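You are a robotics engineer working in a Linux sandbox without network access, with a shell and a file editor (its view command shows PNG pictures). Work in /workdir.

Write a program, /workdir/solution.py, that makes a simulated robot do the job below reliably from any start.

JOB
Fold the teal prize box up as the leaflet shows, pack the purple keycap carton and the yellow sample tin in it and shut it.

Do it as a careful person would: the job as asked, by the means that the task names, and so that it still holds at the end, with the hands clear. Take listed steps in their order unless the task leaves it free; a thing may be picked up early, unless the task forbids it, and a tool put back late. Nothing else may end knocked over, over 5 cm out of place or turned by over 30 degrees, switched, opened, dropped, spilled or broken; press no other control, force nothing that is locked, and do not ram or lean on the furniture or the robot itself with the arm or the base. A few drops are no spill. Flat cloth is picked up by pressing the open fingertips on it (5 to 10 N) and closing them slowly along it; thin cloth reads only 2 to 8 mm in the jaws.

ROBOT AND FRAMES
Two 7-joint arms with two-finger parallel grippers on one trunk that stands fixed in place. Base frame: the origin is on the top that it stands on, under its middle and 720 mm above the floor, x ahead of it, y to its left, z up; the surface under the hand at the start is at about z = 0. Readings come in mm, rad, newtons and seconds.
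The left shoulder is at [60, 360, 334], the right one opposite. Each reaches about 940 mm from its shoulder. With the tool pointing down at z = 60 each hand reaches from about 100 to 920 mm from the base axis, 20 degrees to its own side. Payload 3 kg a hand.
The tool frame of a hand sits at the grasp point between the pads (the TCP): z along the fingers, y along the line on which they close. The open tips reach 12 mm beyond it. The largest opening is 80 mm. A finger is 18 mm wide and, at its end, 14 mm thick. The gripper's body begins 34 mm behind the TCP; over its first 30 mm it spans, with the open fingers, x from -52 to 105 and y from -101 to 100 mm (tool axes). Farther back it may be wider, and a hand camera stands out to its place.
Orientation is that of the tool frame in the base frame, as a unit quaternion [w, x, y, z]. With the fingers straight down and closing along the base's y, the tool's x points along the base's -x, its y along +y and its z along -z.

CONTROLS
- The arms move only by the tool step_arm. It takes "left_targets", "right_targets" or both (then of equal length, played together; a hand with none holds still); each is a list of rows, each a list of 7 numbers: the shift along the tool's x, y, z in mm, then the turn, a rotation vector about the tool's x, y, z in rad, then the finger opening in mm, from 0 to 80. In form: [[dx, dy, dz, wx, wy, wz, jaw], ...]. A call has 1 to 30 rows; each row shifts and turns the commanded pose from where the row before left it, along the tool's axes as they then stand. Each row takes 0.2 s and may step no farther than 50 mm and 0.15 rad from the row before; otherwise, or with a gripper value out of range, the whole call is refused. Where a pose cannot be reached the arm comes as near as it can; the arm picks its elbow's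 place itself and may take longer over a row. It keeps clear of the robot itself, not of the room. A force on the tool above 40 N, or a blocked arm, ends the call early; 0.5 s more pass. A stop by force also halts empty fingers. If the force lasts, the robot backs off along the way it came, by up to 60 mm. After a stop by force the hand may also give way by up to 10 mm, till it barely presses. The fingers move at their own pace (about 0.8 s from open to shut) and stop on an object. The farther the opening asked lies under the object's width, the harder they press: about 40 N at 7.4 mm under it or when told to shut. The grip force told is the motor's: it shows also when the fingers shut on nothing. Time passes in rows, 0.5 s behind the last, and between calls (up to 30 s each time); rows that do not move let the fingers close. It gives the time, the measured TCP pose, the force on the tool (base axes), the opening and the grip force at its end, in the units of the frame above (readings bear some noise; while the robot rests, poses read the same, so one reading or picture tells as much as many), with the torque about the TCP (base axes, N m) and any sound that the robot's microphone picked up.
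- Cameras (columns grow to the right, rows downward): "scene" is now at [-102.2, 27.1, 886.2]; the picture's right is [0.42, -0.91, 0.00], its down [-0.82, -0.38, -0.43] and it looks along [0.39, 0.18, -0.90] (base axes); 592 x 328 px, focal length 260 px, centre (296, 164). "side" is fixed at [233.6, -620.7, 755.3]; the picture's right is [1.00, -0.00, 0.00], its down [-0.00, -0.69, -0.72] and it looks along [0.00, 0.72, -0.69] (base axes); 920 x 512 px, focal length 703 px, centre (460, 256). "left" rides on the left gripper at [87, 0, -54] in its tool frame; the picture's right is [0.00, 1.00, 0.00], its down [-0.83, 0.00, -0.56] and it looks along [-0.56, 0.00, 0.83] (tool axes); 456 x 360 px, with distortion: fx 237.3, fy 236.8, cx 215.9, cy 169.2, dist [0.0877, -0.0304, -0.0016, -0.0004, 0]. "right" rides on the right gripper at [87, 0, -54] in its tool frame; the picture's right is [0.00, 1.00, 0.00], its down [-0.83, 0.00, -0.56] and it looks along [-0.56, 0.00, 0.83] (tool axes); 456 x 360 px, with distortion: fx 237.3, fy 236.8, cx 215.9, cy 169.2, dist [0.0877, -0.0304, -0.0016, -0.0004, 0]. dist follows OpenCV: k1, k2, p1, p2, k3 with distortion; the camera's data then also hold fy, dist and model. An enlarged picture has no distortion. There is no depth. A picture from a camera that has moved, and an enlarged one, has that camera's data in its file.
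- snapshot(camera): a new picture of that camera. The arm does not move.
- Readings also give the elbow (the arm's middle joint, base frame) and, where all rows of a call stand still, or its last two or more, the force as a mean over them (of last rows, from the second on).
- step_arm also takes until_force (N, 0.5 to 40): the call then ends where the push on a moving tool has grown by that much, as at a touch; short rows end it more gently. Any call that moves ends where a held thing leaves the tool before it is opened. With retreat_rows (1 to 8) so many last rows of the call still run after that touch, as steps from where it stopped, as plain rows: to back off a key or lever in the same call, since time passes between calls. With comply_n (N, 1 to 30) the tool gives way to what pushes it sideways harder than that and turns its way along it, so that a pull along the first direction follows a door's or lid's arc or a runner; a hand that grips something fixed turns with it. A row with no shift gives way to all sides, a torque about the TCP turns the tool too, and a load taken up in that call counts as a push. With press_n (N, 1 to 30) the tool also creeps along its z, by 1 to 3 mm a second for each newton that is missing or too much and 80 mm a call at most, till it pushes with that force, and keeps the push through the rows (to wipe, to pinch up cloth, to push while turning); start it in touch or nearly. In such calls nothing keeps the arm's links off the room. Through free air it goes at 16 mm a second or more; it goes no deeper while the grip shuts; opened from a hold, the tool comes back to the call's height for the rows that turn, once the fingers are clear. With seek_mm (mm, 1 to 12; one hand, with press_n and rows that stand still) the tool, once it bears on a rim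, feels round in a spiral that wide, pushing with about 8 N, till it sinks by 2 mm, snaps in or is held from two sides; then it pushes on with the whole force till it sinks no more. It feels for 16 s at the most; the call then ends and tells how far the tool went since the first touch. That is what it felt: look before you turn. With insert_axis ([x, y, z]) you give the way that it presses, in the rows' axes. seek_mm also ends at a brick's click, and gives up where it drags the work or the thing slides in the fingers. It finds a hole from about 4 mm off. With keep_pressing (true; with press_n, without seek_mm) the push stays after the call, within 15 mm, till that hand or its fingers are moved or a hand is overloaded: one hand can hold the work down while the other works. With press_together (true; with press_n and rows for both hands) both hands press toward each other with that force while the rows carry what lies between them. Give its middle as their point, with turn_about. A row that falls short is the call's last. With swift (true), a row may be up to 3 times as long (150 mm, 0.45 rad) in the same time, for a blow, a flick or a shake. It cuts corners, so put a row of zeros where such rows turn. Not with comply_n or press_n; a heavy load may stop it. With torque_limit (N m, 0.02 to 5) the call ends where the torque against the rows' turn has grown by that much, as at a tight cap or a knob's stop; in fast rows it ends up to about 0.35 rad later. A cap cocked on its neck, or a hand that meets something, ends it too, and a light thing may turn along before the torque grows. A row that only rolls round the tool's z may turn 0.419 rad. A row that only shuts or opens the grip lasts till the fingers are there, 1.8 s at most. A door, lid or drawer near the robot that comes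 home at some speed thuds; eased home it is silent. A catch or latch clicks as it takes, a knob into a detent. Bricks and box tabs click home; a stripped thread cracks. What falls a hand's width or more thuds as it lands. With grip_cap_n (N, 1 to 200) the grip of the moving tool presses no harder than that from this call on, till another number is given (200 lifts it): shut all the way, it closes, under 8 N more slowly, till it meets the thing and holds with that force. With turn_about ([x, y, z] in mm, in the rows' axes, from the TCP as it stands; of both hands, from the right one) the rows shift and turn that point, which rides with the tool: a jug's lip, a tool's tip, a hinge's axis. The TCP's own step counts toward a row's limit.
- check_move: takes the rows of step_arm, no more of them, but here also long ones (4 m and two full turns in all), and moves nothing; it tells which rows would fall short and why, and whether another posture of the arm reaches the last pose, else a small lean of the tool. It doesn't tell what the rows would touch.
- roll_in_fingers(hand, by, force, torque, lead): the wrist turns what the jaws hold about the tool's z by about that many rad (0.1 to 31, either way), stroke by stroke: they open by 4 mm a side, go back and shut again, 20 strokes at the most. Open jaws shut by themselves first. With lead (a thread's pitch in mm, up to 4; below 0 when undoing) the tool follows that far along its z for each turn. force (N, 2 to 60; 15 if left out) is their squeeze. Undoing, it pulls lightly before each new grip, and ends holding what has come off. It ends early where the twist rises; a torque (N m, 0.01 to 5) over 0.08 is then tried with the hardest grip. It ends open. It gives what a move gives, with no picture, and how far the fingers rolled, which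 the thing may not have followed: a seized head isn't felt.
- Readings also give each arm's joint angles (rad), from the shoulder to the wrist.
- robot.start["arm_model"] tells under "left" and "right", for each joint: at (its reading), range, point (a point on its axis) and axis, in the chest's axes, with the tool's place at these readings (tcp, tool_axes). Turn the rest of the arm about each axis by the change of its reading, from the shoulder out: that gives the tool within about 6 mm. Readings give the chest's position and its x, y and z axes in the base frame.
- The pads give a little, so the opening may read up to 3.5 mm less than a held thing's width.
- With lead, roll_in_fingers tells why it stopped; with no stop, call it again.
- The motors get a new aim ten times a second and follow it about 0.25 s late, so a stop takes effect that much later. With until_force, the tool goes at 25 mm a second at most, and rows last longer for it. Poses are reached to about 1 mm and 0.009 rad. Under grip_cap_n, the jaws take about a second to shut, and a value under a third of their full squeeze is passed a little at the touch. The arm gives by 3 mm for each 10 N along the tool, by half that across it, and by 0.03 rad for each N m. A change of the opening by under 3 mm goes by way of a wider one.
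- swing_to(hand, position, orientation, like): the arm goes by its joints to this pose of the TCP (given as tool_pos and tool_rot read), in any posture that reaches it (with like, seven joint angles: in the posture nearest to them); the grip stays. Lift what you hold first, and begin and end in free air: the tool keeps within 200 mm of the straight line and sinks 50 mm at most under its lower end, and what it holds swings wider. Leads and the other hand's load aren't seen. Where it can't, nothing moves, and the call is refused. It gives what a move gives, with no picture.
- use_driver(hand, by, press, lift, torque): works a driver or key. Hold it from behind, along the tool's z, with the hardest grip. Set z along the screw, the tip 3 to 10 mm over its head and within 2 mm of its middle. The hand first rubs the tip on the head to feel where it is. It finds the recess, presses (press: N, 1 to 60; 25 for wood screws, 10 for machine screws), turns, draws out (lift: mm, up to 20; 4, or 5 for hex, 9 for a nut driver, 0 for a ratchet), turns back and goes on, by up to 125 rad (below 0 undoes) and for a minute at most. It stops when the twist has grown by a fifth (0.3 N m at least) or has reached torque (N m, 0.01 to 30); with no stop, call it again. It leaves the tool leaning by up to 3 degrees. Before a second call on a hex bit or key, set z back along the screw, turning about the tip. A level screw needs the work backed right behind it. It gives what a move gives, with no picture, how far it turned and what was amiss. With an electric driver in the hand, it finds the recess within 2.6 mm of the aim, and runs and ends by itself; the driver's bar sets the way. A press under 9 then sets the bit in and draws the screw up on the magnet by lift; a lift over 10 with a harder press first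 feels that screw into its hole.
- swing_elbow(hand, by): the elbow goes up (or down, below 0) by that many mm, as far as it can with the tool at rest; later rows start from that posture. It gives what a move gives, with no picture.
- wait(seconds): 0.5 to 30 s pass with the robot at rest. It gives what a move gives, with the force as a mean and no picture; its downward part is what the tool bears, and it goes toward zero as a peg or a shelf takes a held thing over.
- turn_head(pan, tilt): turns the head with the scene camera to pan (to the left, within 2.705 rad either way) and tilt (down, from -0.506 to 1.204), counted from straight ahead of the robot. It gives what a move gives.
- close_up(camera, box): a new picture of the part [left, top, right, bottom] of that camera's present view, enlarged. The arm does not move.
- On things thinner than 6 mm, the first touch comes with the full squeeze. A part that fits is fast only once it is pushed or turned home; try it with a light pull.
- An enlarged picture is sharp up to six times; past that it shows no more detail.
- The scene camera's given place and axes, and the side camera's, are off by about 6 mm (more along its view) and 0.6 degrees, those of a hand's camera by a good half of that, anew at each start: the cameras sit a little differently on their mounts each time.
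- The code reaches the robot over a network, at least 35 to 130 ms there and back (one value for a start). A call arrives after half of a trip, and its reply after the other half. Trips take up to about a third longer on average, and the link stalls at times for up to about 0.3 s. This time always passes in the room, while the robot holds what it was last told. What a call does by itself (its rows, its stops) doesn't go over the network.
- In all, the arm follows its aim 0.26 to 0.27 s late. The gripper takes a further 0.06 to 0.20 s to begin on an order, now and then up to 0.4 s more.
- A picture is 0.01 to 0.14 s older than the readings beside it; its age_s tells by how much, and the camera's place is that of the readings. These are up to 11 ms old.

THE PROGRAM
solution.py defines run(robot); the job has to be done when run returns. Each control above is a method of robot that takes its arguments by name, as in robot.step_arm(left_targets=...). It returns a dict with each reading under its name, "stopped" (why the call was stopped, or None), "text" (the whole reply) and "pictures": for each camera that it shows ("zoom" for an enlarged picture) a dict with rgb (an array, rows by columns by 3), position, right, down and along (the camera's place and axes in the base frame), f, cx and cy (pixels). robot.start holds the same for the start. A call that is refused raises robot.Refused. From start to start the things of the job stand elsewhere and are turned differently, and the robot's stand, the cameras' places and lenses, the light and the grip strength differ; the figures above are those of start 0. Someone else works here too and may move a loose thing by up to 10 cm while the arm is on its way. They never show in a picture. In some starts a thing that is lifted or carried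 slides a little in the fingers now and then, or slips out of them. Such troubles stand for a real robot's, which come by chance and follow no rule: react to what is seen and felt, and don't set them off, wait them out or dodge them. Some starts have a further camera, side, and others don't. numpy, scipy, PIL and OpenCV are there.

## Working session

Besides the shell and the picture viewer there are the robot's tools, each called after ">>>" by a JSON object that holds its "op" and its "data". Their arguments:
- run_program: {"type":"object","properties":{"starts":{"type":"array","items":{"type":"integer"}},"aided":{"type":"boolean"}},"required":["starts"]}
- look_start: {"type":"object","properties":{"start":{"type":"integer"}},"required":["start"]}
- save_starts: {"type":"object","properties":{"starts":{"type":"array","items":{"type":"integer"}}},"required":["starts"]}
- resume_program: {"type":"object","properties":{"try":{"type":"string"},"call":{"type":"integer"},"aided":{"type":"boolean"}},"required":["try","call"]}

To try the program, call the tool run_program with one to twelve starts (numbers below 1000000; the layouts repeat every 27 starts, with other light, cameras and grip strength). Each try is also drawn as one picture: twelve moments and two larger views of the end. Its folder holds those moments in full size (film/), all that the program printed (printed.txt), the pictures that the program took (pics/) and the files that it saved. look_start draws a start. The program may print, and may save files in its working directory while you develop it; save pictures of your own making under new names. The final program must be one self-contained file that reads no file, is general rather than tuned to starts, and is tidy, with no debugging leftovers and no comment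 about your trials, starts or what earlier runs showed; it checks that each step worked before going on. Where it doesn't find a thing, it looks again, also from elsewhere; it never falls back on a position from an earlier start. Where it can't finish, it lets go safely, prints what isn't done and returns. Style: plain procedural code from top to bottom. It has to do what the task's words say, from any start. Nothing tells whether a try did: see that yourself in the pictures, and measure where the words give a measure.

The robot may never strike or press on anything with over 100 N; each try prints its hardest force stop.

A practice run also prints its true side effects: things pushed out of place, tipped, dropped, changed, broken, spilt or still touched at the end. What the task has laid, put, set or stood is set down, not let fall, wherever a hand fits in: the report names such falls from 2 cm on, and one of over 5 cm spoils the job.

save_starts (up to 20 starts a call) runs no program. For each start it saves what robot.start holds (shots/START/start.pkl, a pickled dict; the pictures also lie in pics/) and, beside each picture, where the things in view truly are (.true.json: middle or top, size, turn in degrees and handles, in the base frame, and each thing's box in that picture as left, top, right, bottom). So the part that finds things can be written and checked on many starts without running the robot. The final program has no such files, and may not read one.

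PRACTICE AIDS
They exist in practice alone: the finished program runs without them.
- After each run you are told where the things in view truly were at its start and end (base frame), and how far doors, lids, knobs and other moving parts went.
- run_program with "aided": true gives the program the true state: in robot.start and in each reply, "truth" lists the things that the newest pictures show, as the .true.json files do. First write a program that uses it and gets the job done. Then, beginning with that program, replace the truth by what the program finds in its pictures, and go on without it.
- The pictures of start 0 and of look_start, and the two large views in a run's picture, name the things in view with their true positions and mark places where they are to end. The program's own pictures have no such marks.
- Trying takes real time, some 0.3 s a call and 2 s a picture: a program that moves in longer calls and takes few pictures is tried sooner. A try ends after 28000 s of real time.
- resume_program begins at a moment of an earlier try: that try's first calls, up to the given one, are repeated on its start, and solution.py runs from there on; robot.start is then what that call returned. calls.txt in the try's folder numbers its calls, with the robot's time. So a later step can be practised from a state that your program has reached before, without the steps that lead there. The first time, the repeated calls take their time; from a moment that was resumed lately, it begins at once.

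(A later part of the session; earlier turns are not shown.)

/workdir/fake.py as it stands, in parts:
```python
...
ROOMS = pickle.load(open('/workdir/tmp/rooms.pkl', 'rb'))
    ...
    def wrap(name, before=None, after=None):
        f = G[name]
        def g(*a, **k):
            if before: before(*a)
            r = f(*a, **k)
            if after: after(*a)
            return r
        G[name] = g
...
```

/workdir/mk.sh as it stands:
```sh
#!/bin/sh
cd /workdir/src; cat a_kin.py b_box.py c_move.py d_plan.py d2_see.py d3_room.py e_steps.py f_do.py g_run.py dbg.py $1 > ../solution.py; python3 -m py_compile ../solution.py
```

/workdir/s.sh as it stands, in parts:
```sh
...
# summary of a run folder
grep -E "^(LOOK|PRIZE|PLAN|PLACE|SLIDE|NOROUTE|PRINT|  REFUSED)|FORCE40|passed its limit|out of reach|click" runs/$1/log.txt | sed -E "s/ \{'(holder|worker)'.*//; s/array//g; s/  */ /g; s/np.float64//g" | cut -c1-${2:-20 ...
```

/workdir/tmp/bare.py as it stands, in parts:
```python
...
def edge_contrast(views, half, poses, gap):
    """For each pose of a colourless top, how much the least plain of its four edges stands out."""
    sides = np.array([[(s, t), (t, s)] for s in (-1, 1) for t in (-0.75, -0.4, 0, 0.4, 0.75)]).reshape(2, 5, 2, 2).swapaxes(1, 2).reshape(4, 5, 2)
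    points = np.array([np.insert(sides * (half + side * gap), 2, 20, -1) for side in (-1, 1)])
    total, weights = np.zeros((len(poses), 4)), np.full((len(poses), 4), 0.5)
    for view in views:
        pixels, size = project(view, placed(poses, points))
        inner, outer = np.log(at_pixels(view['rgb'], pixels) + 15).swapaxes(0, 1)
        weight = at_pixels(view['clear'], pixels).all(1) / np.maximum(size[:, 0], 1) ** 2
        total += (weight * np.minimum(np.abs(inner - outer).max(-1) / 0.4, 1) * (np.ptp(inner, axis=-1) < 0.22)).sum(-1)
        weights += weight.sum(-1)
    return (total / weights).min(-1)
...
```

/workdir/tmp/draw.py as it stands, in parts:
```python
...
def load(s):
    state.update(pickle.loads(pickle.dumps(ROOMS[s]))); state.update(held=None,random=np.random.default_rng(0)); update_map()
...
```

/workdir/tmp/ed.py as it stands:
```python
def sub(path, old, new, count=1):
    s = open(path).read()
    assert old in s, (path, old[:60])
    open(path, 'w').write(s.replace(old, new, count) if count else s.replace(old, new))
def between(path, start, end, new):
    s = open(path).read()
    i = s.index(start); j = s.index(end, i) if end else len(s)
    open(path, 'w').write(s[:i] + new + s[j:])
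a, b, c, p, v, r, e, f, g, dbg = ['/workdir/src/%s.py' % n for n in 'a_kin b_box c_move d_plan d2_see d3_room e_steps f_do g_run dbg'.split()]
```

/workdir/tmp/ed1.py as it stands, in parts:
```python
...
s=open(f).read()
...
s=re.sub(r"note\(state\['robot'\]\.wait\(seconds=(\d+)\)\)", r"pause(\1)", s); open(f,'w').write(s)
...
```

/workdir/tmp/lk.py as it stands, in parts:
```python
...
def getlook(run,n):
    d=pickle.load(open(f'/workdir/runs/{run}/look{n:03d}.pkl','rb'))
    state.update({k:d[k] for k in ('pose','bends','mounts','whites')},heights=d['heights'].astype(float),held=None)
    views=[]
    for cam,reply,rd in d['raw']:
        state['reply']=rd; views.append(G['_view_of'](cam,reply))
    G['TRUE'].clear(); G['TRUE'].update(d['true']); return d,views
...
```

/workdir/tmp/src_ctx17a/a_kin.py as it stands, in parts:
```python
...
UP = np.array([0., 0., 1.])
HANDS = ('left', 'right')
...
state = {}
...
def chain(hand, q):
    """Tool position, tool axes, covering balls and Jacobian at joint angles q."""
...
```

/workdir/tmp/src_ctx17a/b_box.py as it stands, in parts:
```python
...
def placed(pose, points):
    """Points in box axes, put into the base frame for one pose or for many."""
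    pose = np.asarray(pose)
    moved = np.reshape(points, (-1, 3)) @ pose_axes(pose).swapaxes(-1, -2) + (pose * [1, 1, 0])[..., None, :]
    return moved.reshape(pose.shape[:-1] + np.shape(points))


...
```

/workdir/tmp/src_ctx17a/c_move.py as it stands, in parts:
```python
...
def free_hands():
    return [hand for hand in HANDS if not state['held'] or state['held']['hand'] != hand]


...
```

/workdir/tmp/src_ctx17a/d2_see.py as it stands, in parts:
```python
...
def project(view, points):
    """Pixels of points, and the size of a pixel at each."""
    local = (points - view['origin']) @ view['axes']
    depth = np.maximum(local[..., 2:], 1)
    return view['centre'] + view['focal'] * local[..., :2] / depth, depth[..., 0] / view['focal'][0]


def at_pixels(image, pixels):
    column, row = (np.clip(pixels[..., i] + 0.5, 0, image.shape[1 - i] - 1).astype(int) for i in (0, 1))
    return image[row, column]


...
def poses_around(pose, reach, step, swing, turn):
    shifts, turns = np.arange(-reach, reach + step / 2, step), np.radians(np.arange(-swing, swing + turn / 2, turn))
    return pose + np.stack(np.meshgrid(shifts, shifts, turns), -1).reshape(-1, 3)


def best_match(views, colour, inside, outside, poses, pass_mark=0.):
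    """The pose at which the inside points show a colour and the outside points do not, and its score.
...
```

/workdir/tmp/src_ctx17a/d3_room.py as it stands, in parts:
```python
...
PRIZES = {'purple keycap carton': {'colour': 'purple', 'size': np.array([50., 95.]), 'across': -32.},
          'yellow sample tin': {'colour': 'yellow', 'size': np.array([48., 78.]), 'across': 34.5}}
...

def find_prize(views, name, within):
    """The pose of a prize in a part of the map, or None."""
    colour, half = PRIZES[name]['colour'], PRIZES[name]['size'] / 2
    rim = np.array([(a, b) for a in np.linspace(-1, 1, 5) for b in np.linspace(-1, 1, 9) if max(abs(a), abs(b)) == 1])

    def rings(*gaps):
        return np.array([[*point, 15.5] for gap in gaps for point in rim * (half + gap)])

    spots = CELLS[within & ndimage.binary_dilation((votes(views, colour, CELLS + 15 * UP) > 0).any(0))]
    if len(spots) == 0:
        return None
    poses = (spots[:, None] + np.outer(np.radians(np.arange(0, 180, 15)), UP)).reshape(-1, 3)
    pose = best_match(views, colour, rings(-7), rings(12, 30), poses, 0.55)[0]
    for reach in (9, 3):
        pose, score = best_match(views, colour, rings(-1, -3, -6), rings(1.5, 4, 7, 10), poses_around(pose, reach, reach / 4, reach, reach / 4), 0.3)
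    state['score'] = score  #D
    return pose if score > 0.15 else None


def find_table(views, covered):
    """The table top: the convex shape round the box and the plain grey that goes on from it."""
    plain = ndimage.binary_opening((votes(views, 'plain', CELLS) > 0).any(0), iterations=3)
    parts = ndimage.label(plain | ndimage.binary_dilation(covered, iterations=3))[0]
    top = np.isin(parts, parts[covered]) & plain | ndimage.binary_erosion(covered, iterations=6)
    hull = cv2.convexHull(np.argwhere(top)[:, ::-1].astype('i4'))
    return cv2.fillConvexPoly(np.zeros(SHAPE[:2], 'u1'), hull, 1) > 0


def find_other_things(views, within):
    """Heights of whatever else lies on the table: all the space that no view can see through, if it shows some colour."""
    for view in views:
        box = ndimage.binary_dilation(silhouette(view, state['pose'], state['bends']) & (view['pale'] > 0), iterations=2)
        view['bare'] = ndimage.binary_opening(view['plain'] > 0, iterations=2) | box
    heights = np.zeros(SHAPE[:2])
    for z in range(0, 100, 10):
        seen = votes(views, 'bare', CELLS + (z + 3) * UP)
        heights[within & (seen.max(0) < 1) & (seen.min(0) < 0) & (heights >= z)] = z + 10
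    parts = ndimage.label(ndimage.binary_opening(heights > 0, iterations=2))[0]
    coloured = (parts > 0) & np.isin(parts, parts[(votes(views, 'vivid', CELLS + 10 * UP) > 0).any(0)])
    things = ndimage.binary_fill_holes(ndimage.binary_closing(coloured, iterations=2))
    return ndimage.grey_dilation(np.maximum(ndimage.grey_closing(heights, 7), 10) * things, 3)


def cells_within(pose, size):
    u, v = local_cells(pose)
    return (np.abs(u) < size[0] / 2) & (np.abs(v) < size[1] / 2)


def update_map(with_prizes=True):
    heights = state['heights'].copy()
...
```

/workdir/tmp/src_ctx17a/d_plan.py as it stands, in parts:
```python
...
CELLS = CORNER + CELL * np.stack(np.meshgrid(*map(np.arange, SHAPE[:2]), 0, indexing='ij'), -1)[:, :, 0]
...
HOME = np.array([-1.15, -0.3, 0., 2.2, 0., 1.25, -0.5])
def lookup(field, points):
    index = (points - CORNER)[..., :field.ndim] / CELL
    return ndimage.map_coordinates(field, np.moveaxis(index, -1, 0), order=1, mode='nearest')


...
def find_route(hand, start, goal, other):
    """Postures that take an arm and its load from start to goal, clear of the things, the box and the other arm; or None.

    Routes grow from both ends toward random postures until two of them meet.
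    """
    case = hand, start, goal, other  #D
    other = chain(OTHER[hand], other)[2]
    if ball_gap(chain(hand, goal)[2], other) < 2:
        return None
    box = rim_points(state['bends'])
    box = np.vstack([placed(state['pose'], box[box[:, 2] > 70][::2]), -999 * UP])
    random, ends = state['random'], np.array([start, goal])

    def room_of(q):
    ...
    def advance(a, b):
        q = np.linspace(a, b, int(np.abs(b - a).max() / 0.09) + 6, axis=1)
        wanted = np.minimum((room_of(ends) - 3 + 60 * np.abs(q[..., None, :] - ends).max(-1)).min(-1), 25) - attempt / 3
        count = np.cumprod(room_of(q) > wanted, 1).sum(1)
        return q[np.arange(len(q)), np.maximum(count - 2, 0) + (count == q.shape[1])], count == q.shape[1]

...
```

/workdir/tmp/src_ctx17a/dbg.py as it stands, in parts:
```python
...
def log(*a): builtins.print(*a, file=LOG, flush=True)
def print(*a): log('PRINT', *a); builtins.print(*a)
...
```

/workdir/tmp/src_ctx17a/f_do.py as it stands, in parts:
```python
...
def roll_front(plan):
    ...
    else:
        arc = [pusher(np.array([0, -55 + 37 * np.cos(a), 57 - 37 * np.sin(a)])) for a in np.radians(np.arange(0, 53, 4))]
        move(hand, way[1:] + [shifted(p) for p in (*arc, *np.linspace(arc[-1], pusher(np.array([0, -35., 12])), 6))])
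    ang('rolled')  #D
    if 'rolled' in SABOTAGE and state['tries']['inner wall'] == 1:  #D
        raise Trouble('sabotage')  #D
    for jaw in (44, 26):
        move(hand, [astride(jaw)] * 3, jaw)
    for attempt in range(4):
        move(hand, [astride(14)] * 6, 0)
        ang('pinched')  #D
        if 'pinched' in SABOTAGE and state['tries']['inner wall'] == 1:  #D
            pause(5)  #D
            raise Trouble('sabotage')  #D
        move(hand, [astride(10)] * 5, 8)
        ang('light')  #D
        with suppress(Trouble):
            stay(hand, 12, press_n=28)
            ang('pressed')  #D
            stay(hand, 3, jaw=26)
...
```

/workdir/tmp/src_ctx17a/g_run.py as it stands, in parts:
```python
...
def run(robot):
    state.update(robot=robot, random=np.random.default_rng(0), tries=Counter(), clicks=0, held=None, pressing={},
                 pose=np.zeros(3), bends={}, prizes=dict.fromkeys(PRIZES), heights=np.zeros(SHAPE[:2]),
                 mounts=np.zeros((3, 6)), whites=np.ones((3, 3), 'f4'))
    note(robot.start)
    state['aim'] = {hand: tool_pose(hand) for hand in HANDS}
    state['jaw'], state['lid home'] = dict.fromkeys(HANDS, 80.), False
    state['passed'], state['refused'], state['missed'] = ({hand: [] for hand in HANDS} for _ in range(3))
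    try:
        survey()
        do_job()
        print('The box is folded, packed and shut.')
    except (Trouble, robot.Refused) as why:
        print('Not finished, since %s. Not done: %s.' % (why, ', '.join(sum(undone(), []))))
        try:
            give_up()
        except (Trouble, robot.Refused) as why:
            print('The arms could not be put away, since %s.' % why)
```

```bash
cd /workdir && for r in 100 102 106 108 110 112 114 116 118 120 122; do f=runs/086_start$r/log.txt; n=$(awk '/^PLAN yellow/{p=1} /^PLAN lid /{if(p)exit} p&&/^LOOK/{l=$2} END{print l}' $f); echo -n "086_start$r:$n "; done > tmp/inbox.txt; cat tmp/inbox.txt; echo
sed 's/(np.ptp(inner, axis=-1) < 0.22)/(inner[...,0] > inner[...,1] - 0.2)/; s/r=find_bare(views,.yellow sample tin.,st\[.table top.\]&(state\[.heights.\]==0))/r=find_bare(views,"yellow sample tin",cells_within(state["pose"],(170,140)))[:2]; print("   colour",(find_prize(views,"yellow sample tin",cells_within(state["pose"],(170,140)))*[1,1,57.3]).round())/' tmp/bare.py > tmp/bare2.py
(python3 tmp/bare2.py $(cat tmp/inbox.txt) > tmp/o1.txt 2>&1 &) ; python3 tmp/bare.py $(cat tmp/inbox.txt) | sed 's/np.float64//g'; sleep 2; sed 's/np.float64//g' tmp/o1.txt
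```

```text
086_start100:60 086_start102:87 086_start106:46 086_start108:54 086_start110:42 086_start112:64 086_start114:60 086_start116:67 086_start118:54 086_start120:48 086_start122:48 
086_start100:60 1 park [([257.0, 336.0, 80.0], (0.45), (0.38)), ([201.0, 215.0, 64.0], (0.36), (0.17)), ([281.0, 170.0, 51.0], (0.35), (0.2))] 0.9s tin was [367.  43.   2.]
086_start102:87 1 park [([257.0, 334.0, 145.0], (0.57), (0.48)), ([187.0, 234.0, 56.0], (0.36), (0.15)), ([251.0, 197.0, 66.0], (0.35), (0.16))] 1.0s tin was [464.  32.   2.]
086_start106:46 1 park [([276.0, -186.0, 14.0], (0.25), (0.14)), ([283.0, -37.0, 131.0], (0.23), (0.18)), ([273.0, -110.0, 167.0], (0.22), (0.13))] 0.9s tin was [109. 197.   3.]
086_start108:54 1 park [([233.0, 194.0, 58.0], (0.43), (0.18)), ([283.0, 154.0, 55.0], (0.38), (0.17)), ([423.0, 137.0, 82.0], (0.31), (0.19))] 0.7s tin was [483.  50.   0.]
086_start110:42 1 park [([340.0, 296.0, 174.0], (0.49), (0.38)), ([430.0, 18.0, 67.0], (0.4), (0.24)), ([460.0, 22.0, 91.0], (0.37), (0.32))] 0.8s tin was [512. -34.   2.]
086_start112:64 1 park [([270.0, -40.0, 68.0], (0.3), (0.16)), ([276.0, -67.0, 138.0], (0.27), (0.18)), ([277.0, -154.0, -2.0], (0.23), (0.17))] 1.1s tin was [ 14. 138.   1.]
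086_start114:60 1 park [([238.0, 305.0, 79.0], (0.39), (0.47)), ([198.0, 221.0, 68.0], (0.35), (0.18)), ([276.0, 315.0, 140.0], (0.34), (0.34))] 1.0s tin was [461. -26.   2.]
086_start116:67 1 park [([278.0, -364.0, 163.0], (0.25), (0.14)), ([244.0, -178.0, -5.0], (0.24), (0.14)), ([472.0, -182.0, 152.0], (0.24), (0.45))] 0.8s tin was [ 86. 176.  -0.]
086_start118:54 1 park [([486.0, -221.0, 41.0], (0.32), (0.4)), ([265.0, -198.0, -5.0], (0.25), (0.14)), ([315.0, -317.0, 31.0], (0.22), (0.24))] 0.7s tin was [122. 207.   0.]
086_start120:48 1 park [([508.0, -46.0, 134.0], (0.38), (0.41)), ([293.0, 15.0, 4.0], (0.28), (0.18)), ([306.0, -138.0, 134.0], (0.19), (0.13))] 0.9s tin was [105. 212.   0.]
086_start122:48 1 park [([304.0, 46.0, -7.0], (0.34), (0.22)), ([298.0, 6.0, 175.0], (0.27), (0.14)), ([312.0, 72.0, 143.0], (0.27), (0.17))] 0.8s tin was [192. 143.   1.]
   colour [331. 262. 151.]
086_start100:60 1 park [([327.0, 259.0, 154.0], (0.84), (0.84)), ([268.0, 293.0, -6.0], (0.58), (0.33))] 0.1s tin was [367.  43.   2.]
   colour [316. 288. 152.]
086_start102:87 1 park [([312.0, 287.0, 149.0], (0.83), (0.83)), ([257.0, 334.0, 145.0], (0.57), (0.48))] 0.1s tin was [464.  32.   2.]
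   colour [347. -52.   2.]
086_start106:46 1 park [([343.0, -54.0, -1.0], (0.91), (0.91)), ([418.0, -35.0, -1.0], (0.9), (0.58))] 0.1s tin was [109. 197.   3.]
   colour [375. 228. 140.]
086_start108:54 1 park [([370.0, 225.0, 148.0], (0.81), (0.81)), ([314.0, 266.0, 131.0], (0.67), (0.53))] 0.1s tin was [483.  50.   0.]
   colour [477. 132.  -1.]
086_start110:42 1 park [([405.0, 126.0, 2.0], (0.9), (0.55)), ([473.0, 129.0, -6.0], (0.9), (0.9))] 0.1s tin was [512. -34.   2.]
   colour [331. -63.   0.]
086_start112:64 1 park [([325.0, -65.0, 0.0], (0.91), (0.91)), ([395.0, -52.0, 168.0], (0.77), (0.68))] 0.1s tin was [ 14. 138.   1.]
   colour [335. 273. 147.]
086_start114:60 1 park [([330.0, 272.0, 150.0], (0.85), (0.85)), ([279.0, 314.0, 144.0], (0.79), (0.58))] 0.1s tin was [461. -26.   2.]
   colour [ 309. -112.   11.]
086_start116:67 1 park [([304.0, -111.0, 13.0], (0.9), (0.9)), ([384.0, -112.0, 25.0], (0.81), (0.42))] 0.1s tin was [ 86. 176.  -0.]
   colour [ 329. -132.   11.]
086_start118:54 1 park [([325.0, -130.0, 14.0], (0.91), (0.91)), ([399.0, -113.0, 10.0], (0.77), (0.6))] 0.1s tin was [122. 207.   0.]
   colour [ 438. -147.    1.]
086_start120:48 1 park [([432.0, -148.0, 0.0], (0.91), (0.91)), ([368.0, -156.0, 174.0], (0.77), (0.67))] 0.1s tin was [105. 212.   0.]
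   colour [ 438. -132.    0.]
086_start122:48 1 park [([431.0, -127.0, 1.0], (0.91), (0.91)), ([364.0, -135.0, 171.0], (0.75), (0.64))] 0.1s tin was [192. 143.   1.]
```

```bash
cd /workdir && PYTHONPATH=tmp python3 - <<'E'
from ed import *
sub(r,'''def find_prize(views, name, within):
    """The pose of a prize in a part of the map, or None."""
    colour''','''def all_turns(spots):
    return (spots[:, None] + np.outer(np.radians(np.arange(0, 180, 15)), UP)).reshape(-1, 3)


def find_by_colour(views, name, within):
    colour''')
sub(r,'''    poses = (spots[:, None] + np.outer(np.radians(np.arange(0, 180, 15)), UP)).reshape(-1, 3)
    pose = best_match(views, colour, rings(-7), rings(12, 30), poses, 0.55)[0]
''','''    pose = best_match(views, colour, rings(-7), rings(12, 30), all_turns(spots), 0.55)[0]
''')
sub(r,'''    return pose if score > 0.15 else None

''','''    return pose if score > 0.15 else None


def find_by_outline(views, name, within):
    """Look for a colourless top of a prize's size, all four edges of which stand out."""
    sides = np.array([[(side, along)[::order] for along in np.linspace(-0.75, 0.75, 5)] for side in (-1, 1) for order in (1, -1)])

    def contrast(poses, gap):
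        points = np.array([np.insert(sides * (PRIZES[name]['size'] / 2 + step), 2, 20, -1) for step in (-gap, gap)])
        total, weights = 0., 0.5
        for view in views:
            pixels, size = project(view, placed(poses, points))
            inner, outer = np.log(at_pixels(view['rgb'], pixels) / state['whites'][view['camera']] + 15).swapaxes(0, 1)
            weight = at_pixels(view['clear'], pixels).all(1) / np.maximum(size[:, 0], 1) ** 2
            total += (weight * np.minimum(np.abs(inner - outer).max(-1) / 0.4, 1) * (np.ptp(inner, axis=-1) < 0.22)).sum(-1)
            weights += weight.sum(-1)
        return (total / weights).min(-1)

    poses = all_turns(CELLS[within])
    for gap, reach in ((7, 8), (4.5, 3)):
        scores = np.concatenate([contrast(part, gap) for part in np.array_split(poses, len(poses) // 4000 + 1)])
        poses = np.vstack([poses_around(pose, reach, reach / 4, reach, reach / 4) for pose in poses[np.argsort(-scores)[:4]]])
    scores = contrast(poses, 3)
    state['score'] = scores.max()  #D
    return poses[scores.argmax()] if scores.max() > 0.3 + 0.35 / len(views) else None


def find_prize(views, name, within):
    """The pose of a prize in a part of the map, or None. One that was lost from sight may lie with its bare underside up."""
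    pose = find_by_colour(views, name, within)
    return find_by_outline(views, name, within) if pose is None and name in state['lost'] else pose

''')
sub(r,'''    for attempt in range(4):
        pose = find_prize(views, name, state['table top']''','''    for attempt in range(4):
        if attempt == 2:
            state['lost'].add(name)
        pose = find_prize(views, name, state['table top']''')
sub(g,"prizes=dict.fromkeys(PRIZES), heights","prizes=dict.fromkeys(PRIZES), lost=set(), heights")
sub(p,'''        count = np.cumprod(room_of(q) > wanted, 1).sum(1)
''','''        fair = room_of(q) > wanted
        if hand not in free_hands() and attempt < 12:
            fair &= lookup(state['table'], chain(hand, q)[0]) > 20 - 4 * attempt
        count = np.cumprod(fair, 1).sum(1)
''')
sub(p,'''    Routes grow from both ends toward random postures until two of them meet.
''','''    Routes grow from both ends toward random postures until two of them meet. A load is kept over the table where that can be done.
''')
E
./mk.sh && cat fk.sh && cat > tmp/bare3.py <<'E'
import sys,time
exec(open('/workdir/tmp/lk.py').read().split("if __name__")[0])
for a in sys.argv[1:]:
    run,n=a.split(':'); st=ROOMS[int(run.split('start')[1])%27]; state.update(prizes=st['prizes'],lost=set(PRIZES)); d,views=getlook(run,int(n))
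    t=time.time(); r=find_by_outline(views,'yellow sample tin',st['table top']&(state['heights']==0))
    print(a,len(views),None if r is None else (r*[1,1,57.3]).round(),'%.2f'%state['score'],'%.1fs'%(time.time()-t))
E
python3 tmp/bare3.py 086_start104:{55,56,62,65,66,52,57} $(cat tmp/inbox.txt); cat tmp/fake.py 2>/dev/null | head -70; ls tmp/*.py | tr '\n' ' '
```

```text
#!/bin/sh
export OMP_NUM_THREADS=1 OPENBLAS_NUM_THREADS=1
echo "$@" | tr ' ' '\n' | xargs -P2 -n1 python3 /workdir/fake.py 2>&1
086_start104:55 1 [ 50. 635.   3.] 0.91 1.0s
086_start104:56 2 [ 52. 633.  -1.] 0.95 1.5s
086_start104:62 9 [ 51. 632.  -3.] 0.47 6.9s
086_start104:65 1 [ 50. 634.   3.] 0.91 0.8s
086_start104:66 2 [ 50. 635.   3.] 0.95 2.1s
086_start104:52 9 [ 53. 630.  -3.] 0.51 7.5s
086_start104:57 2 [ 53. 634.   1.] 0.90 1.7s
086_start100:60 1 None 0.42 0.9s
086_start102:87 1 None 0.45 0.9s
086_start106:46 1 None 0.33 1.0s
086_start108:54 1 None 0.18 0.9s
086_start110:42 1 None 0.38 0.8s
086_start112:64 1 None 0.22 0.9s
086_start114:60 1 None 0.44 0.9s
086_start116:67 1 None 0.45 1.0s
086_start118:54 1 None 0.40 0.8s
086_start120:48 1 None 0.45 1.2s
086_start122:48 1 None 0.22 1.1s
tmp/bare.py tmp/bare2.py tmp/bare3.py tmp/blend.py tmp/draw.py tmp/e1.py tmp/e16.py tmp/e16b.py tmp/e16c.py tmp/ed.py tmp/ed1.py tmp/ed2.py tmp/ed3.py tmp/ed4.py tmp/ends.py tmp/feas19.py tmp/feas20.py tmp/feas21.py tmp/feas22.py tmp/feas23.py tmp/feas24.py tmp/feas25.py tmp/final.py tmp/lk.py tmp/maps2.py tmp/near.py tmp/q4.py tmp/resurvey.py tmp/sol_057.py tmp/sol_fake.py tmp/sol_nopen.py tmp/sv_all.py tmp/t1.py tmp/t10.py tmp/t11.py tmp/t12.py tmp/t13.py tmp/t14.py tmp/t15.py tmp/t16.py tmp/t2.py tmp/t20.py tmp/t21.py tmp/t22.py tmp/t23.py tmp/t24.py tmp/t3.py tmp/t30.py tmp/t31.py tmp/t32.py tmp/t4.py tmp/t40.py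 tmp/t41.py tmp/t5.py tmp/t50.py tmp/t51.py tmp/t6.py tmp/t7.py tmp/t8.py tmp/t9.py tmp/t_cre.py tmp/t_gap.py tmp/t_route.py tmp/v0.py tmp/vs.py tmp/x_ears.py tmp/x_lid.py tmp/x_survey.py 
```

```bash
cd /workdir && cat fake.py; grep -n "def swing" -A28 src/c_move.py; nproc
```

```text
import sys, os, pickle, time, builtins
os.makedirs('/workdir/tmp/fake', exist_ok=True); os.chdir('/workdir/tmp/fake')
src = open(os.environ.get('SOL', '/workdir/solution.py')).read()
ROOMS = pickle.load(open('/workdir/tmp/rooms.pkl', 'rb'))
def one(s, seed=0):
    G = {}
    exec(src.replace("reading(hand, 'contact_force') @ out > 2.5", 'True').replace("'log.txt'", f"'log{s}.txt'").replace("'full.txt'", "'/dev/null'").replace('default_rng(0)', f'default_rng({seed})'), G)
    np, state, chain, follow, Rotation = G['np'], G['state'], G['chain'], G['follow'], G['Rotation']
    events = []; rng = np.random.default_rng(seed); worst = {'slack': 99, 'around': 99, 'arms': 99}
    class Robot:
        class Refused(Exception): pass
        def __init__(s):
            s.q = {h: G['HOME'].copy() for h in G['HANDS']}; s.jaw = {h: 80. for h in s.q}; s.t = 0; s.calls = 0; s.thick = {h: 3 for h in s.q}; s.start = s.reply()
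        def reply(s, stopped=None, text=''):
            s.calls += 1; r = {'t': s.t, 'stopped': stopped, 'text': text}
            for h, q in s.q.items():
                p, R = chain(h, q)[:2]
                r |= {h + '_tool_pos': p, h + '_tool_rot': np.roll(Rotation.from_matrix(R).as_quat(), 1), h + '_joint angles': q, h + '_opening': s.jaw[h], h + '_contact_force': np.zeros(3)}
            return r
        def watch(s, h):
            balls = chain(h, s.q[h])[2]
            now = {'slack': G['slack'](s.q[h]), 'around': (G['lookup'](state['space'], balls[5:]) - G['RADII'][5:]).min(), 'arms': G['ball_gap'](balls, chain(G['OTHER'][h], s.q[G['OTHER'][h]])[2])}
            if state.get('held') and state['held']['hand'] == h and chain(h, s.q[h])[0][2] > 75:
                p, R = chain(h, s.q[h])[:2]; now['prize'] = G['lookup'](state['space'], p + state['held']['corners'] @ R.T).min() - 8
                if v < -2 and not (k == 'around' and s.thick[h] > 9): events.append(f'!{k}{v:.0f}'); G['log']('EVENT', k, round(v), h, s.q[h].round(2).tolist(), (G['lookup'](state['space'], balls[5:]) - G['RADII'][5:]).argmin() + 5)
        def step_arm(s, left_targets=None, right_targets=None, **m):
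            h, rows = ('left', left_targets) if left_targets else ('right', right_targets)
            p, R = chain(h, s.q[h])[:2]; assert len(rows) <= 30
            for i, r in enumerate(rows):
                assert np.linalg.norm(r[:3]) <= 50 and np.linalg.norm(r[3:6]) <= .15 and 0 <= r[6] <= 80, r
                p = p + R @ r[:3]; R = R @ Rotation.from_rotvec(r[3:6]).as_matrix(); s.t += .2
                q0 = s.q[h]
                if np.any(r[:6]): s.q[h] = follow(h, s.q[h], p, R)
                s.jaw[h] = max(r[6], s.thick[h]) if r[6] < 45 else r[6]
                if G['slack'](s.q[h]) < -3 or np.linalg.norm(chain(h, s.q[h])[0] - p) > 3:
                    s.q[h] = np.clip(s.q[h], G['LOW'], G['HIGH']); events.append('!REACH'); G['log']('REACH', h, i, chain(h, s.q[h])[0] - p, q0.round(2).tolist(), s.q[h].round(2).tolist(), np.linalg.svd(chain(h, s.q[h])[3])[1][-1]); return s.reply(text='out of reach')
                if i % 4 == 3 or i == len(rows) - 1: s.watch(h)
                if 'until_force' in m and i + 1 >= min(len(rows) * (.46 if len(rows) < 28 else .9), 28): return s.reply(f'row {i + 1} line')
            s.t += .6; return s.reply(text='click' if m.get('press_n') == 28 else '')
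        def swing_to(s, hand, position, like, orientation):
            q0 = s.q[hand]
            for q in np.linspace(q0, like, 14): s.q[hand] = q; s.watch(hand)
            s.t += 2.5; return s.reply()
        def wait(s, seconds): s.t += seconds; return s.reply()
    robot = Robot(); room = pickle.loads(pickle.dumps(ROOMS[s]))
    def survey(): state.update(room); G['update_map']()
    def see_box(outcomes=({},), views=(), in_doubt=False):
        G['park'](); ok = not state.pop('trouble', False)
        state['bends'] = state['bends'] | ({k: a + rng.integers(-1, 2) * 3.5 * (len(outcomes[0]) == 1) for k, a in outcomes[0].items()} if ok else {}); state['ok'] = ok
        state['pose'] = state['pose'] + rng.normal(size=3) * [1, 1, .006] * (6 if G['is_flat']() else 2); return []
    def see_prize(name, views): return state.pop('down', state['prizes'][name])
    def put(plan):
        p, R = G['on_box'](*plan['worker']['keys'][1]); g, A = state['held']['keys'][1]; M = R @ A.T; c = p - M @ g
        state['down'] = np.array([c[0], c[1], np.arctan2(M[1, 0], M[0, 0])])
    def wrap(name, before=None, after=None):
        f = G[name]
        def g(*a, **k):
            if before: before(*a)
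            r = f(*a, **k)
            if after: after(*a)
            return r
        G[name] = g
    G.update(survey=survey, see_box=see_box, see_prize=see_prize, check_box=lambda hands: None, picture=lambda c: None, trace_prize=lambda *a: None,
             find_prize=lambda v, n, w: state['prizes'][n].copy())
    G['print'] = lambda *a: (events.append('<' + ' '.join(map(str, a))[:90] + '>'), G['log'](*a))
    wrap('trace_plan', lambda n, sc, p: events.append(f"{G['short'](n)}{sc:.0f}"))
    wrap('slide', lambda w: events.append('~'), lambda w: events.append('%.0f' % G['pose_distance'](w[0], state['pose'])))
    wrap('back_off', lambda *a: state.update(trouble=True))
    wrap('pick_up', lambda n, r: (robot.thick.update({r['hand']: 48}), events.append(str(r['hold']))))
    wrap('shut_lid', None, lambda p: state.update({'lid home': True}))
    wrap('put_in', put, lambda p: robot.thick.update(left=3, right=3))
    t = time.time(); G['run'](robot)
    out = []
    for e in events:
        if out and e[0] == '!' and out[-1][:4] == e[:4]: out[-1] = max(e, out[-1], key=lambda x: (len(x), x))
        else: out.append(e)
    builtins.print(s, 'sim %d calls %d cpu %d:' % (robot.t, robot.calls, time.time() - t), ' '.join(out).replace('~ ', '~').replace('<The box is folded, packed and shut.>', 'OK'), flush=True)
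if __name__ == '__main__':
    seed = int(os.environ.get('SEED', 0))
    for s in map(int, sys.argv[1:]): one(s, seed)
141:def swing(hand, q):
142-    """Go to a posture by the joints. Returns False if the robot refuses."""
143-    robot = state['robot']
144-    p, R = chain(hand, q)[:2]
145-    try:
146-        reply = note(robot.swing_to(hand=hand, position=p.tolist(), like=q.tolist(),
147-                                    orientation=np.roll(Rotation.from_matrix(R).as_quat(), 1).tolist()))
148-    except robot.Refused as why:  #D
149-        log('  REFUSED swing', hand, q.round(2).tolist(), joints(OTHER[hand]).tolist(), why)  #D
150-        state['refused'][hand].extend(np.linspace(joints(hand), q, 5)[2:])  #D
151-        return False  #D
152-    except robot.Refused:
153-        state['refused'][hand].extend(np.linspace(joints(hand), q, 5)[2:])
154-        return False
155-    state['aim'][hand] = p, R
156-    state['passed'][hand].append(q)
157-    trace_swing(hand, q, reply)  #D
158-    if reply['stopped'] or np.linalg.norm(tool_pose(hand)[0] - p) > 6:
159-        state['aim'][hand] = tool_pose(hand)
160-        raise Trouble('the %s arm did not get to its place' % hand)
161-    return True
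2
```

```bash
cd /workdir && PYTHONPATH=tmp python3 - <<'E'
from ed import *
sub('/workdir/fake.py',"""                p, R = chain(h, s.q[h])[:2]; now['prize']""","""                p = chain(h, s.q[h])[0]; worst['tab'] = min(worst.get('tab', 999), float(G['lookup'](state['table'], p[None])[0])); worst['z'] = max(worst.get('z', 0), p[2])
                p, R = chain(h, s.q[h])[:2]; now['prize']""")
sub('/workdir/fake.py',"""wrap('put_in', put, lambda p: robot.thick.update(left=3, right=3))""","""wrap('put_in', put, lambda p: (robot.thick.update(left=3, right=3), events.append('[tab %d z %d]' % (worst.pop('tab', 0), worst.pop('z', 0)))))""")
E
time ./fk.sh 23 1 18 22 19 4
```

```text
23 sim 1044 calls 531 cpu 48: ~176 RS15 ~266 LS21 RBE21 RFE21 LBE15 LFE13 FW14 ~114 IW20 ~179 BW22 ~232 RLW18 LF17 ~76 LLW22 PKC21 (10, 0, 0) [tab 97 z 416] YST21 (-10, 0, 0) [tab 82 z 339] ~323 L15 OK
1 sim 1217 calls 618 cpu 82: ~192 ~46 LS12 ~573 RS21 RFE20 RBE13 ~288 LFE22 LBE21 ~46 FW19 ~389 IW19 ~185 BW22 ~373 RLW22 LLW18 ~355 LF22 PKC22 (-10, 14, -26) [tab 226 z 422] ~58 PKC22 (0, 0, 0) [tab 254 z 209] ~94 YST19 (-10, 0, 0) [tab 107 z 448] ~41 L19 OK
18 sim 1087 calls 553 cpu 59: ~162 RS12 ~351 LS19 LBE11 ~238 RFE22 RBE22 LFE21 ~102 FW15 ~88 IW21 BW13 ~321 LLW19 RLW16 ~353 LF22 PKC13 (-10, 0, 0) [tab 136 z 285] ~161 YST21 (-10, -14, 0) [tab 58 z 284] ~117 L19 OK
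22 sim 1085 calls 546 cpu 67: ~72 LS12 ~612 RS21 RFE20 ~408 LFE22 LBE16 RBE16 FW12 IW11 BW21 ~166 LF22 ~83 RLW19 ~375 LLW21 ~65 PKC18 (-10, 0, 0) [tab 171 z 405] YST21 (-10, -14, 0) [tab 21 z 528] ~298 L18 OK
19 sim 1087 calls 560 cpu 58: LS14 ~150 RS17 ~246 LFE22 LBE19 ~466 RBE13 ~295 RFE21 ~154 FW18 ~56 IW19 ~197 BW17 LF17 ~46 RLW15 ~78 ~4 LLW19 ~412 PKC20 (0, 0, 0) [tab 119 z 128] YST22 (0, 0, 0) [tab 52 z 126] ~230 L20 OK
4 sim 1228 calls 621 cpu 65: ~176 ~173 LS20 ~176 RS21 ~114 LBE21 RBE13 RFE11 ~70 LFE22 ~84 FW14 ~113 IW20 ~126 BW22 ~594 LF22 LLW19 ~215 RLW21 ~96 PKC22 (0, 14, 0) [tab 195 z 138] YST16 (-10, 0, 0) [tab -240 z 910] ~333 L17 OK
real	3m36.539s
user	6m6.936s
sys	0m12.491s
```

```bash
cd /workdir && sed -n 178,250p src/e_steps.py; awk '/PLAN yellow/{p=1} p' tmp/fake/log4.txt | head -40 | cut -c1-200; sed -n 1,75p src/a_kin.py
```

```text
    workers, holders = [], []
    for facing in (1, -1):
        R = tool(facing * U)
        if is_creased(bends):
            way = [astride_front(angle, 30, 80, facing) for angle in np.linspace(max(front, 20), 90, 20)]
        else:
            way = [(angle, angle + bend + min(angle - front, 28) / 2) for angle in np.arange(front, 90, 3.5)]
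            way += [(90, inner) for inner in np.arange(way[-1][1] + 3, 183, 3)]
            way = [(pusher(behind_inner_wall(angle, min(inner, 180))), R) for angle, inner in way]
        way.insert(0, (way[0][0] - 12 * V, way[0][1]))
        for sign in (1, -1):
            keys = [(p + sign * 60 * U, S) for p, S in (way[0], way[len(way) // 2], way[-1], (np.array([0, -73, 22]), R))]
            nudge = [np.array([sign * u, -73., z]) for u, z in ((122, HOVER), (122, 52), (100.5, 52))]
            start = hovering(*keys[0], max(hover_over(bends) - 20, HOVER))
            workers.append({'keys': [start, *[(p, R) for p in nudge], start, *keys, hovering(*keys[-1])], 'nudge': nudge,
                            'spot': sign * 45 * U - 55 * V, 'jaw': 80 if is_creased(bends) else ROLL_JAW,
                            'shift': sign * 60 * U, 'way': way, 'facing': facing})
            for lean in (0, 15, 30):
                p, S = np.array([sign * 89.5, 54, 45.]), tool(facing * V, lean * V)
                holders.append({'keys': [hovering(p, S), (p, S)], 'spot': np.zeros(3), 'pinch': True, 'jaw': 44, 'press': 20, 'cost': lean / 6})
    return {'holder': holders, 'worker': workers}


def on_prize(bottom, facing, lean, shift, skew):
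    """Tool pose on a prize whose length lies along v, gripped this far from its middle toward the camera."""
    R = turned(UP, skew) @ tool(facing * V, facing * lean * V)
    return tip_at(bottom + facing * shift * V + GRIP_HEIGHT * UP, R), R


def best_pick(name, holds, least):
    """The best way for a hand to take a prize with one of these holds, if it scores enough."""
    pose = state['prizes'][name]
    tops = np.vstack([CELLS[cells_within(other, PRIZES[each]['size'])] + 24 * UP for each, other in state['prizes'].items()])
    options = []
    for lean, shift, skew in holds:
        for facing in (1, -1):
            p, R = on_prize(7 * UP, facing, lean, shift, skew)
            if body_gap(placed(pose, p), pose_axes(pose) @ R, tops) > 8:
                options.append({'keys': [(p + 62 * UP, R), (p, R)], 'spot': np.zeros(3), 'hold': (lean, shift, skew),
                                'jaw': 80 if skew else 70, 'cost': abs(lean) / 2.5 + abs(shift) / 6 + abs(skew) / 2})
    update_map(with_prizes=False)
    score, plan = assignments({'worker': options}, pose[None])[0]
    update_map()
    return plan['worker'] if score > least else None


def box_places(name, hold):
    walls = rim_points(state['bends'])
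    poses = [on_prize(np.array([PRIZES[name]['across'], 4, 3.]), facing, *hold) for facing in (1, -1)]
    return [{'keys': [(p + 105 * UP, R), (p, R)], 'spot': np.zeros(3)} for p, R in poses
            if not hold[2] and min(body_gap(p + lift * UP, R, walls) for lift in (10, 25, 40)) > 0]


def table_places(name, hold):
    spots = POSES[::2, ::2, ::4].reshape(-1, 3) - state['pose'] * UP
    flat = spots * [1, 1, 0]
    room = np.min([lookup(state['ground'], flat), lookup(state['table'], flat), lookup(state['space'], flat + 150 * UP) - 90,
                   lookup(signed_distance(cells_under_box()), flat) - 15], 0)
    spots[:, :2] = ((flat - state['pose'] * [1, 1, 0]) @ pose_axes(state['pose']))[:, :2]
    cost = np.linalg.norm((flat - state['prizes'][name])[:, :2], axis=1) / 60 + np.clip(90 - room, 0, None)
    p, R = on_prize(np.zeros(3), 1, *hold)
    return [{'keys': [(placed(spots[i], p + 105 * UP), pose_axes(spots[i]) @ R), (placed(spots[i], p), pose_axes(spots[i]) @ R)],
             'spot': np.zeros(3), 'cost': cost[i] - cost.min()} for i in np.argsort(cost)[:150]]


def put_step(name):
    """Putting a prize into the box. If no grip that suits the box gets at it, it is first put on a free spot of the table."""
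    pick = state['held'] or best_pick(name, [hold for hold in HOLDS if box_places(name, hold)], 5) or best_pick(name, HOLDS, -50)
    if not pick:
        raise Trouble('no hand can get at the %s' % name)
    return {'worker': box_places(name, pick['hold']) or table_places(name, pick['hold']), 'hands': (pick['hand'],), 'pick': pick}


PLAN yellow sample tin 16 t 1058.1000000000406 [177.5 -57.3 -59.2] {'worker': ('right', array([0., 0., 0.]), array([ 0. , -1. ,  0.2]), array([ 0. , -0.2, -1. ]))}
  t1061 r swing dq 0.00 e [0. 0. 0.] 
  t1063 r swing dq 0.00 e [0. 0. 0.] 
  t1066 r swing dq 0.00 e [0. 0. 0.] 
  t1068 r swing dq 0.00 e [0. 0. 0.] 
  t1071 r swing dq 0.00 e [0. 0. 0.] 
  t1073 r swing dq 0.00 e [0. 0. 0.] 
  t1074 r [-254.1  -40.6   88.5] e [-0.  0. -0.] F [0. 0. 0.] j 70.0  
  t1075 r [-254.1  -40.6   61.5] e [ 0. -0.  0.] F [0. 0. 0.] j 70.0  
  t1076 r [-254.1  -40.6   41.5] e [ 0. -0.  0.] F [0. 0. 0.] j 70.0  
  t1082 r [-254.1  -40.6   20.3] e [0. 0. 0.] F [0. 0. 0.] j 70.0 STOP  
  t1082 r [-254.1  -40.6   26.3] e [ 0. -0. -0.] F [0. 0. 0.] j 70.0  
  t1083 r [-254.1  -40.6   26.3] e [ 0. -0. -0.] F [0. 0. 0.] j 48  
    > gripped  
  t1085 r [-254.1  -40.6   88.5] e [ 0. -0.  0.] F [0. 0. 0.] j 48  
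  t1087 r swing dq 0.00 e [0. 0. 0.] 
  t1090 r swing dq 0.00 e [0. 0. 0.] 
  t1092 r swing dq 0.00 e [0. 0. 0.] 
  t1095 r swing dq 0.00 e [0. 0. 0.] 
  t1097 r swing dq 0.00 e [0. 0. 0.] 
  t1100 r swing dq 0.00 e [0. 0. 0.] 
  t1102 r swing dq 0.00 e [0. 0. 0.] 
  t1103 r [ 34.5   6.1 127.5] e [-0.  0. -0.] F [0. 0. 0.] j 48  
  t1104 r [34.5  6.1 92.5] e [-0. -0.  0.] F [0. 0. 0.] j 48  
  t1105 r [34.5  6.1 48.5] e [-0. -0.  0.] F [0. 0. 0.] j 48  
  t1111 r [34.5  6.1 26.9] e [0. 0. 0.] F [0. 0. 0.] j 48 STOP  
    > set down 4.4  
  t1112 r [34.5  6.1 26.9] e [-0. -0.  0.] F [0. 0. 0.] j 56.0  
  t1113 r [ 34.5   6.1 127.5] e [ 0. -0.  0.] F [0. 0. 0.] j 56.0  
  t1114 r [ 34.5   6.1 127.5] e [ 0. -0.  0.] F [0. 0. 0.] j 56.0  
  t1116 r swing dq 0.00 e [0. 0. 0.] 
  t1119 r swing dq 0.00 e [0. 0. 0.] 
  t1121 r swing dq 0.00 e [0. 0. 0.] 
PLACE [ 360. -240.    0.] score 17 effort 359 room 30 free 3457 good 12
SLIDE left left side 11 [ 360. -240.    0.]
  t1124 l swing dq 0.00 e [0. 0. 0.] 
  t1126 l swing dq 0.00 e [0. 0. 0.] 
  t1127 l [-89.5  40.  105. ] e [ 0. -0. -0.] F [0. 0. 0.] j 40.0  
  t1128 l [-89.5  40.   69.5] e [-0.  0.  0.] F [0. 0. 0.] j 40.0  
  t1130 l [-89.5  40.   45.5] e [-0.  0.  0.] F [0. 0. 0.] j 40.0  
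import re
from collections import Counter
from contextlib import suppress

import cv2
import numpy as np
from scipy import ndimage, sparse
from scipy.sparse import csgraph
from scipy.spatial.transform import Rotation

# Lengths are in mm. Folding angles and leans are in degrees, all other angles in radians.

UP = np.array([0., 0., 1.])
HANDS = ('left', 'right')
OTHER = {'left': 'right', 'right': 'left'}
state = {}


class Trouble(Exception):
    """A step did not work."""


def turned(axis, degrees):
    return Rotation.from_rotvec(np.radians(degrees) * np.asarray(axis, float)).as_matrix()


def wrapped(angle):
    return (angle + np.pi) % (2 * np.pi) - np.pi


# ---------------------------------------------------------------- the arms

MIRROR = {'right': np.array([1., 1., 1.]), 'left': np.array([1., -1., 1.])}
SHOULDER = np.array([60., -360., 334.])
LOW = np.array([-2.862, -1.728, -2.862, 0.105, -2.862, -0.576, -3.648])
HIGH = np.array([2.862, 1.728, 2.862, 3.037, 2.862, 3.124, 2.077])
LINKS = np.array([[0, 0, 0], [0, 0, 0], [82.5, 0, 316], [-82.5, 0, 384], [0, 0, 0], [-88, 0, 107], [0, 0, 100.]])
BALLS = [np.array(link, float) for link in (
    [(0, -70, 0, 62), (0, -15, 0, 62)],
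    [(0, 70, 0, 62), (0, 0, 105, 60), (0, 0, 170, 60)],
    [(0, 0, 230, 60), (40, 25, 280, 56), (82, 55, 316, 56)],
    [(0, -55, 0, 56), (-45, -20, 50, 58), (-82, 0, 105, 58)],
    [(0, 0, -220, 57), (0, 35, -165, 48), (0, 70, -110, 40), (0, 82, -58, 40), (0, 80, 0, 50), (0, 30, 0, 50)],
    [(0, -8, 0, 48), (-45, 0, 0, 48), (-86, 0, -36, 47), (-88, 0, 20, 47)],
    [(0, 0, -38, 48), (0, 0, 5, 46), (0, -72, 38, 35), (0, -28, 38, 35), (0, 28, 38, 35), (0, 72, 38, 35),
     (86, 0, 40, 25), (55, 0, 12, 24), (-35, 0, 38, 23), (0, -20, 82, 20), (0, 20, 82, 20), (0, 0, 100, 14)])]
RADII = np.concatenate([link[:, 3] for link in BALLS])
FIRST_FREE, FIRST_WRIST, FIRST_HAND = 5, 15, 21
WIDE = RADII + 7 * (np.arange(len(RADII)) <= FIRST_HAND)
TIP = 12.2
PAD = np.array([8.6, 14.5])
BODY = np.array([[[-24, -101, -100], [24, 101, -34]], [[-52, -20, -80], [-24, 20, -44]],
                 [[75, -24, -90], [105, 24, -45]], [[24, -20, -110], [75, 20, -70]]], float)


def spin(R, angle, about_z):
    c, s = np.cos(angle)[..., None], np.sin(angle)[..., None]
    x, y, z = R[..., 0], R[..., 1], R[..., 2]
    axes = [c * x + s * y, c * y - s * x, z] if about_z else [c * x - s * z, y, c * z + s * x]
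    return np.stack(np.broadcast_arrays(*axes), -1)


def chain(hand, q):
    """Tool position, tool axes, covering balls and Jacobian at joint angles q."""
    m = MIRROR[hand]
    R = np.broadcast_to(np.eye(3), q.shape[:-1] + (3, 3))
    p = np.broadcast_to(SHOULDER, q.shape[:-1] + (3,))
    pivots, axes, balls = [], [], []
    for i in range(7):
        pivots.append(p)
        axes.append(R[..., 1 if i % 2 else 2])
        R = spin(R, q[..., i], i % 2 == 0)
        balls.append(p[..., None, :] + BALLS[i][:, :3] @ R.swapaxes(-1, -2))
        p = p + R @ LINKS[i]
    axes = np.stack(axes, -2) * m
```

```bash
cd /workdir && PYTHONPATH=tmp python3 - <<'E'
from ed import *
sub(p,'''        if hand not in free_hands() and attempt < 12:
            fair &= lookup(state['table'], chain(hand, q)[0]) > 20 - 4 * attempt
''','''        if hand not in free_hands() and attempt < 26:
            fair &= lookup(state['table'], chain(hand, q)[0]) > 20 - attempt ** 2 / 5
''')
E
./mk.sh; python3 - <<'E'
exec(open('/workdir/tmp/draw.py').read())
for h in HANDS: print(h, chain(h,HOME)[0])
for s in range(27):
    load(s); print(s,[int(lookup(state['table'],chain(h,HOME)[0][None])[0]) for h in HANDS],end='; ')
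E
time ./fk.sh 4 5 7 12
```

```text
left [248.6 781.5 406.5]
right [ 248.6 -781.5  406.5]
0 [-181, -193]; 1 [288, -156]; 2 [-207, -162]; 3 [-207, -166]; 4 [-136, 344]; 5 [-136, 363]; 6 [-207, -189]; 7 [-186, 171]; 8 [-126, 344]; 9 [-196, 171]; 10 [-166, 179]; 11 [-256, -120]; 12 [57, 297]; 13 [-186, 164]; 14 [70, 93]; 15 [-136, 353]; 16 [-186, 171]; 17 [-193, -162]; 18 [288, -166]; 19 [-207, -193]; 20 [-207, -193]; 21 [-207, -189]; 22 [263, -156]; 23 [288, -166]; 24 [57, 297]; 25 [57, 297]; 26 [288, -156]; 5 sim 1207 calls 605 cpu 51: ~169 ~59 RS12 ~576 LS15 LFE20 LBE16 ~339 RBE20 RFE16 ~74 FW17 ~444 IW20 ~103 BW21 ~356 RLW17 LLW21 ~322 LF22 ~119 PKC18 (-10, 26, 0) [tab 171 z 225] YST22 (0, 0, 0) [tab 247 z 317] ~156 L18 OK
4 sim 1228 calls 621 cpu 69: ~176 ~173 LS20 ~176 RS21 ~114 LBE21 RBE13 RFE11 ~70 LFE22 ~84 FW14 ~113 IW20 ~126 BW22 ~594 LF22 LLW19 ~215 RLW21 ~96 PKC22 (0, 14, 0) [tab 195 z 138] YST16 (-10, 0, 0) [tab -251 z 930] ~322 L16 OK
12 sim 1022 calls 519 cpu 56: ~141 RS18 LS14 RFE13 ~417 LFE21 RBE20 ~57 LBE20 ~274 FW19 IW12 BW21 RLW19 ~80 LF22 LLW21 PKC15 (-10, 26, 0) [tab 106 z 205] YST21 (10, 26, 0) [tab 177 z 211] ~62 L21 OK
7 sim 1242 calls 625 cpu 86: ~94 LS12 ~120 RS19 RBE14 ~130 LFE20 LBE15 ~86 RFE19 ~272 FW14 ~56 IW12 ~111 BW22 LLW12 ~535 ~202 RLW20 ~204 LF18 PKC21 (10, 14, 0) [tab 154 z 156] YST22 (-45, -26, 13) [tab 27 z 561] YST23 (0, 0, 0) [tab 110 z 215] ~471 L22 OK
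real	2m18.943s
user	4m11.883s
sys	0m10.162s
```

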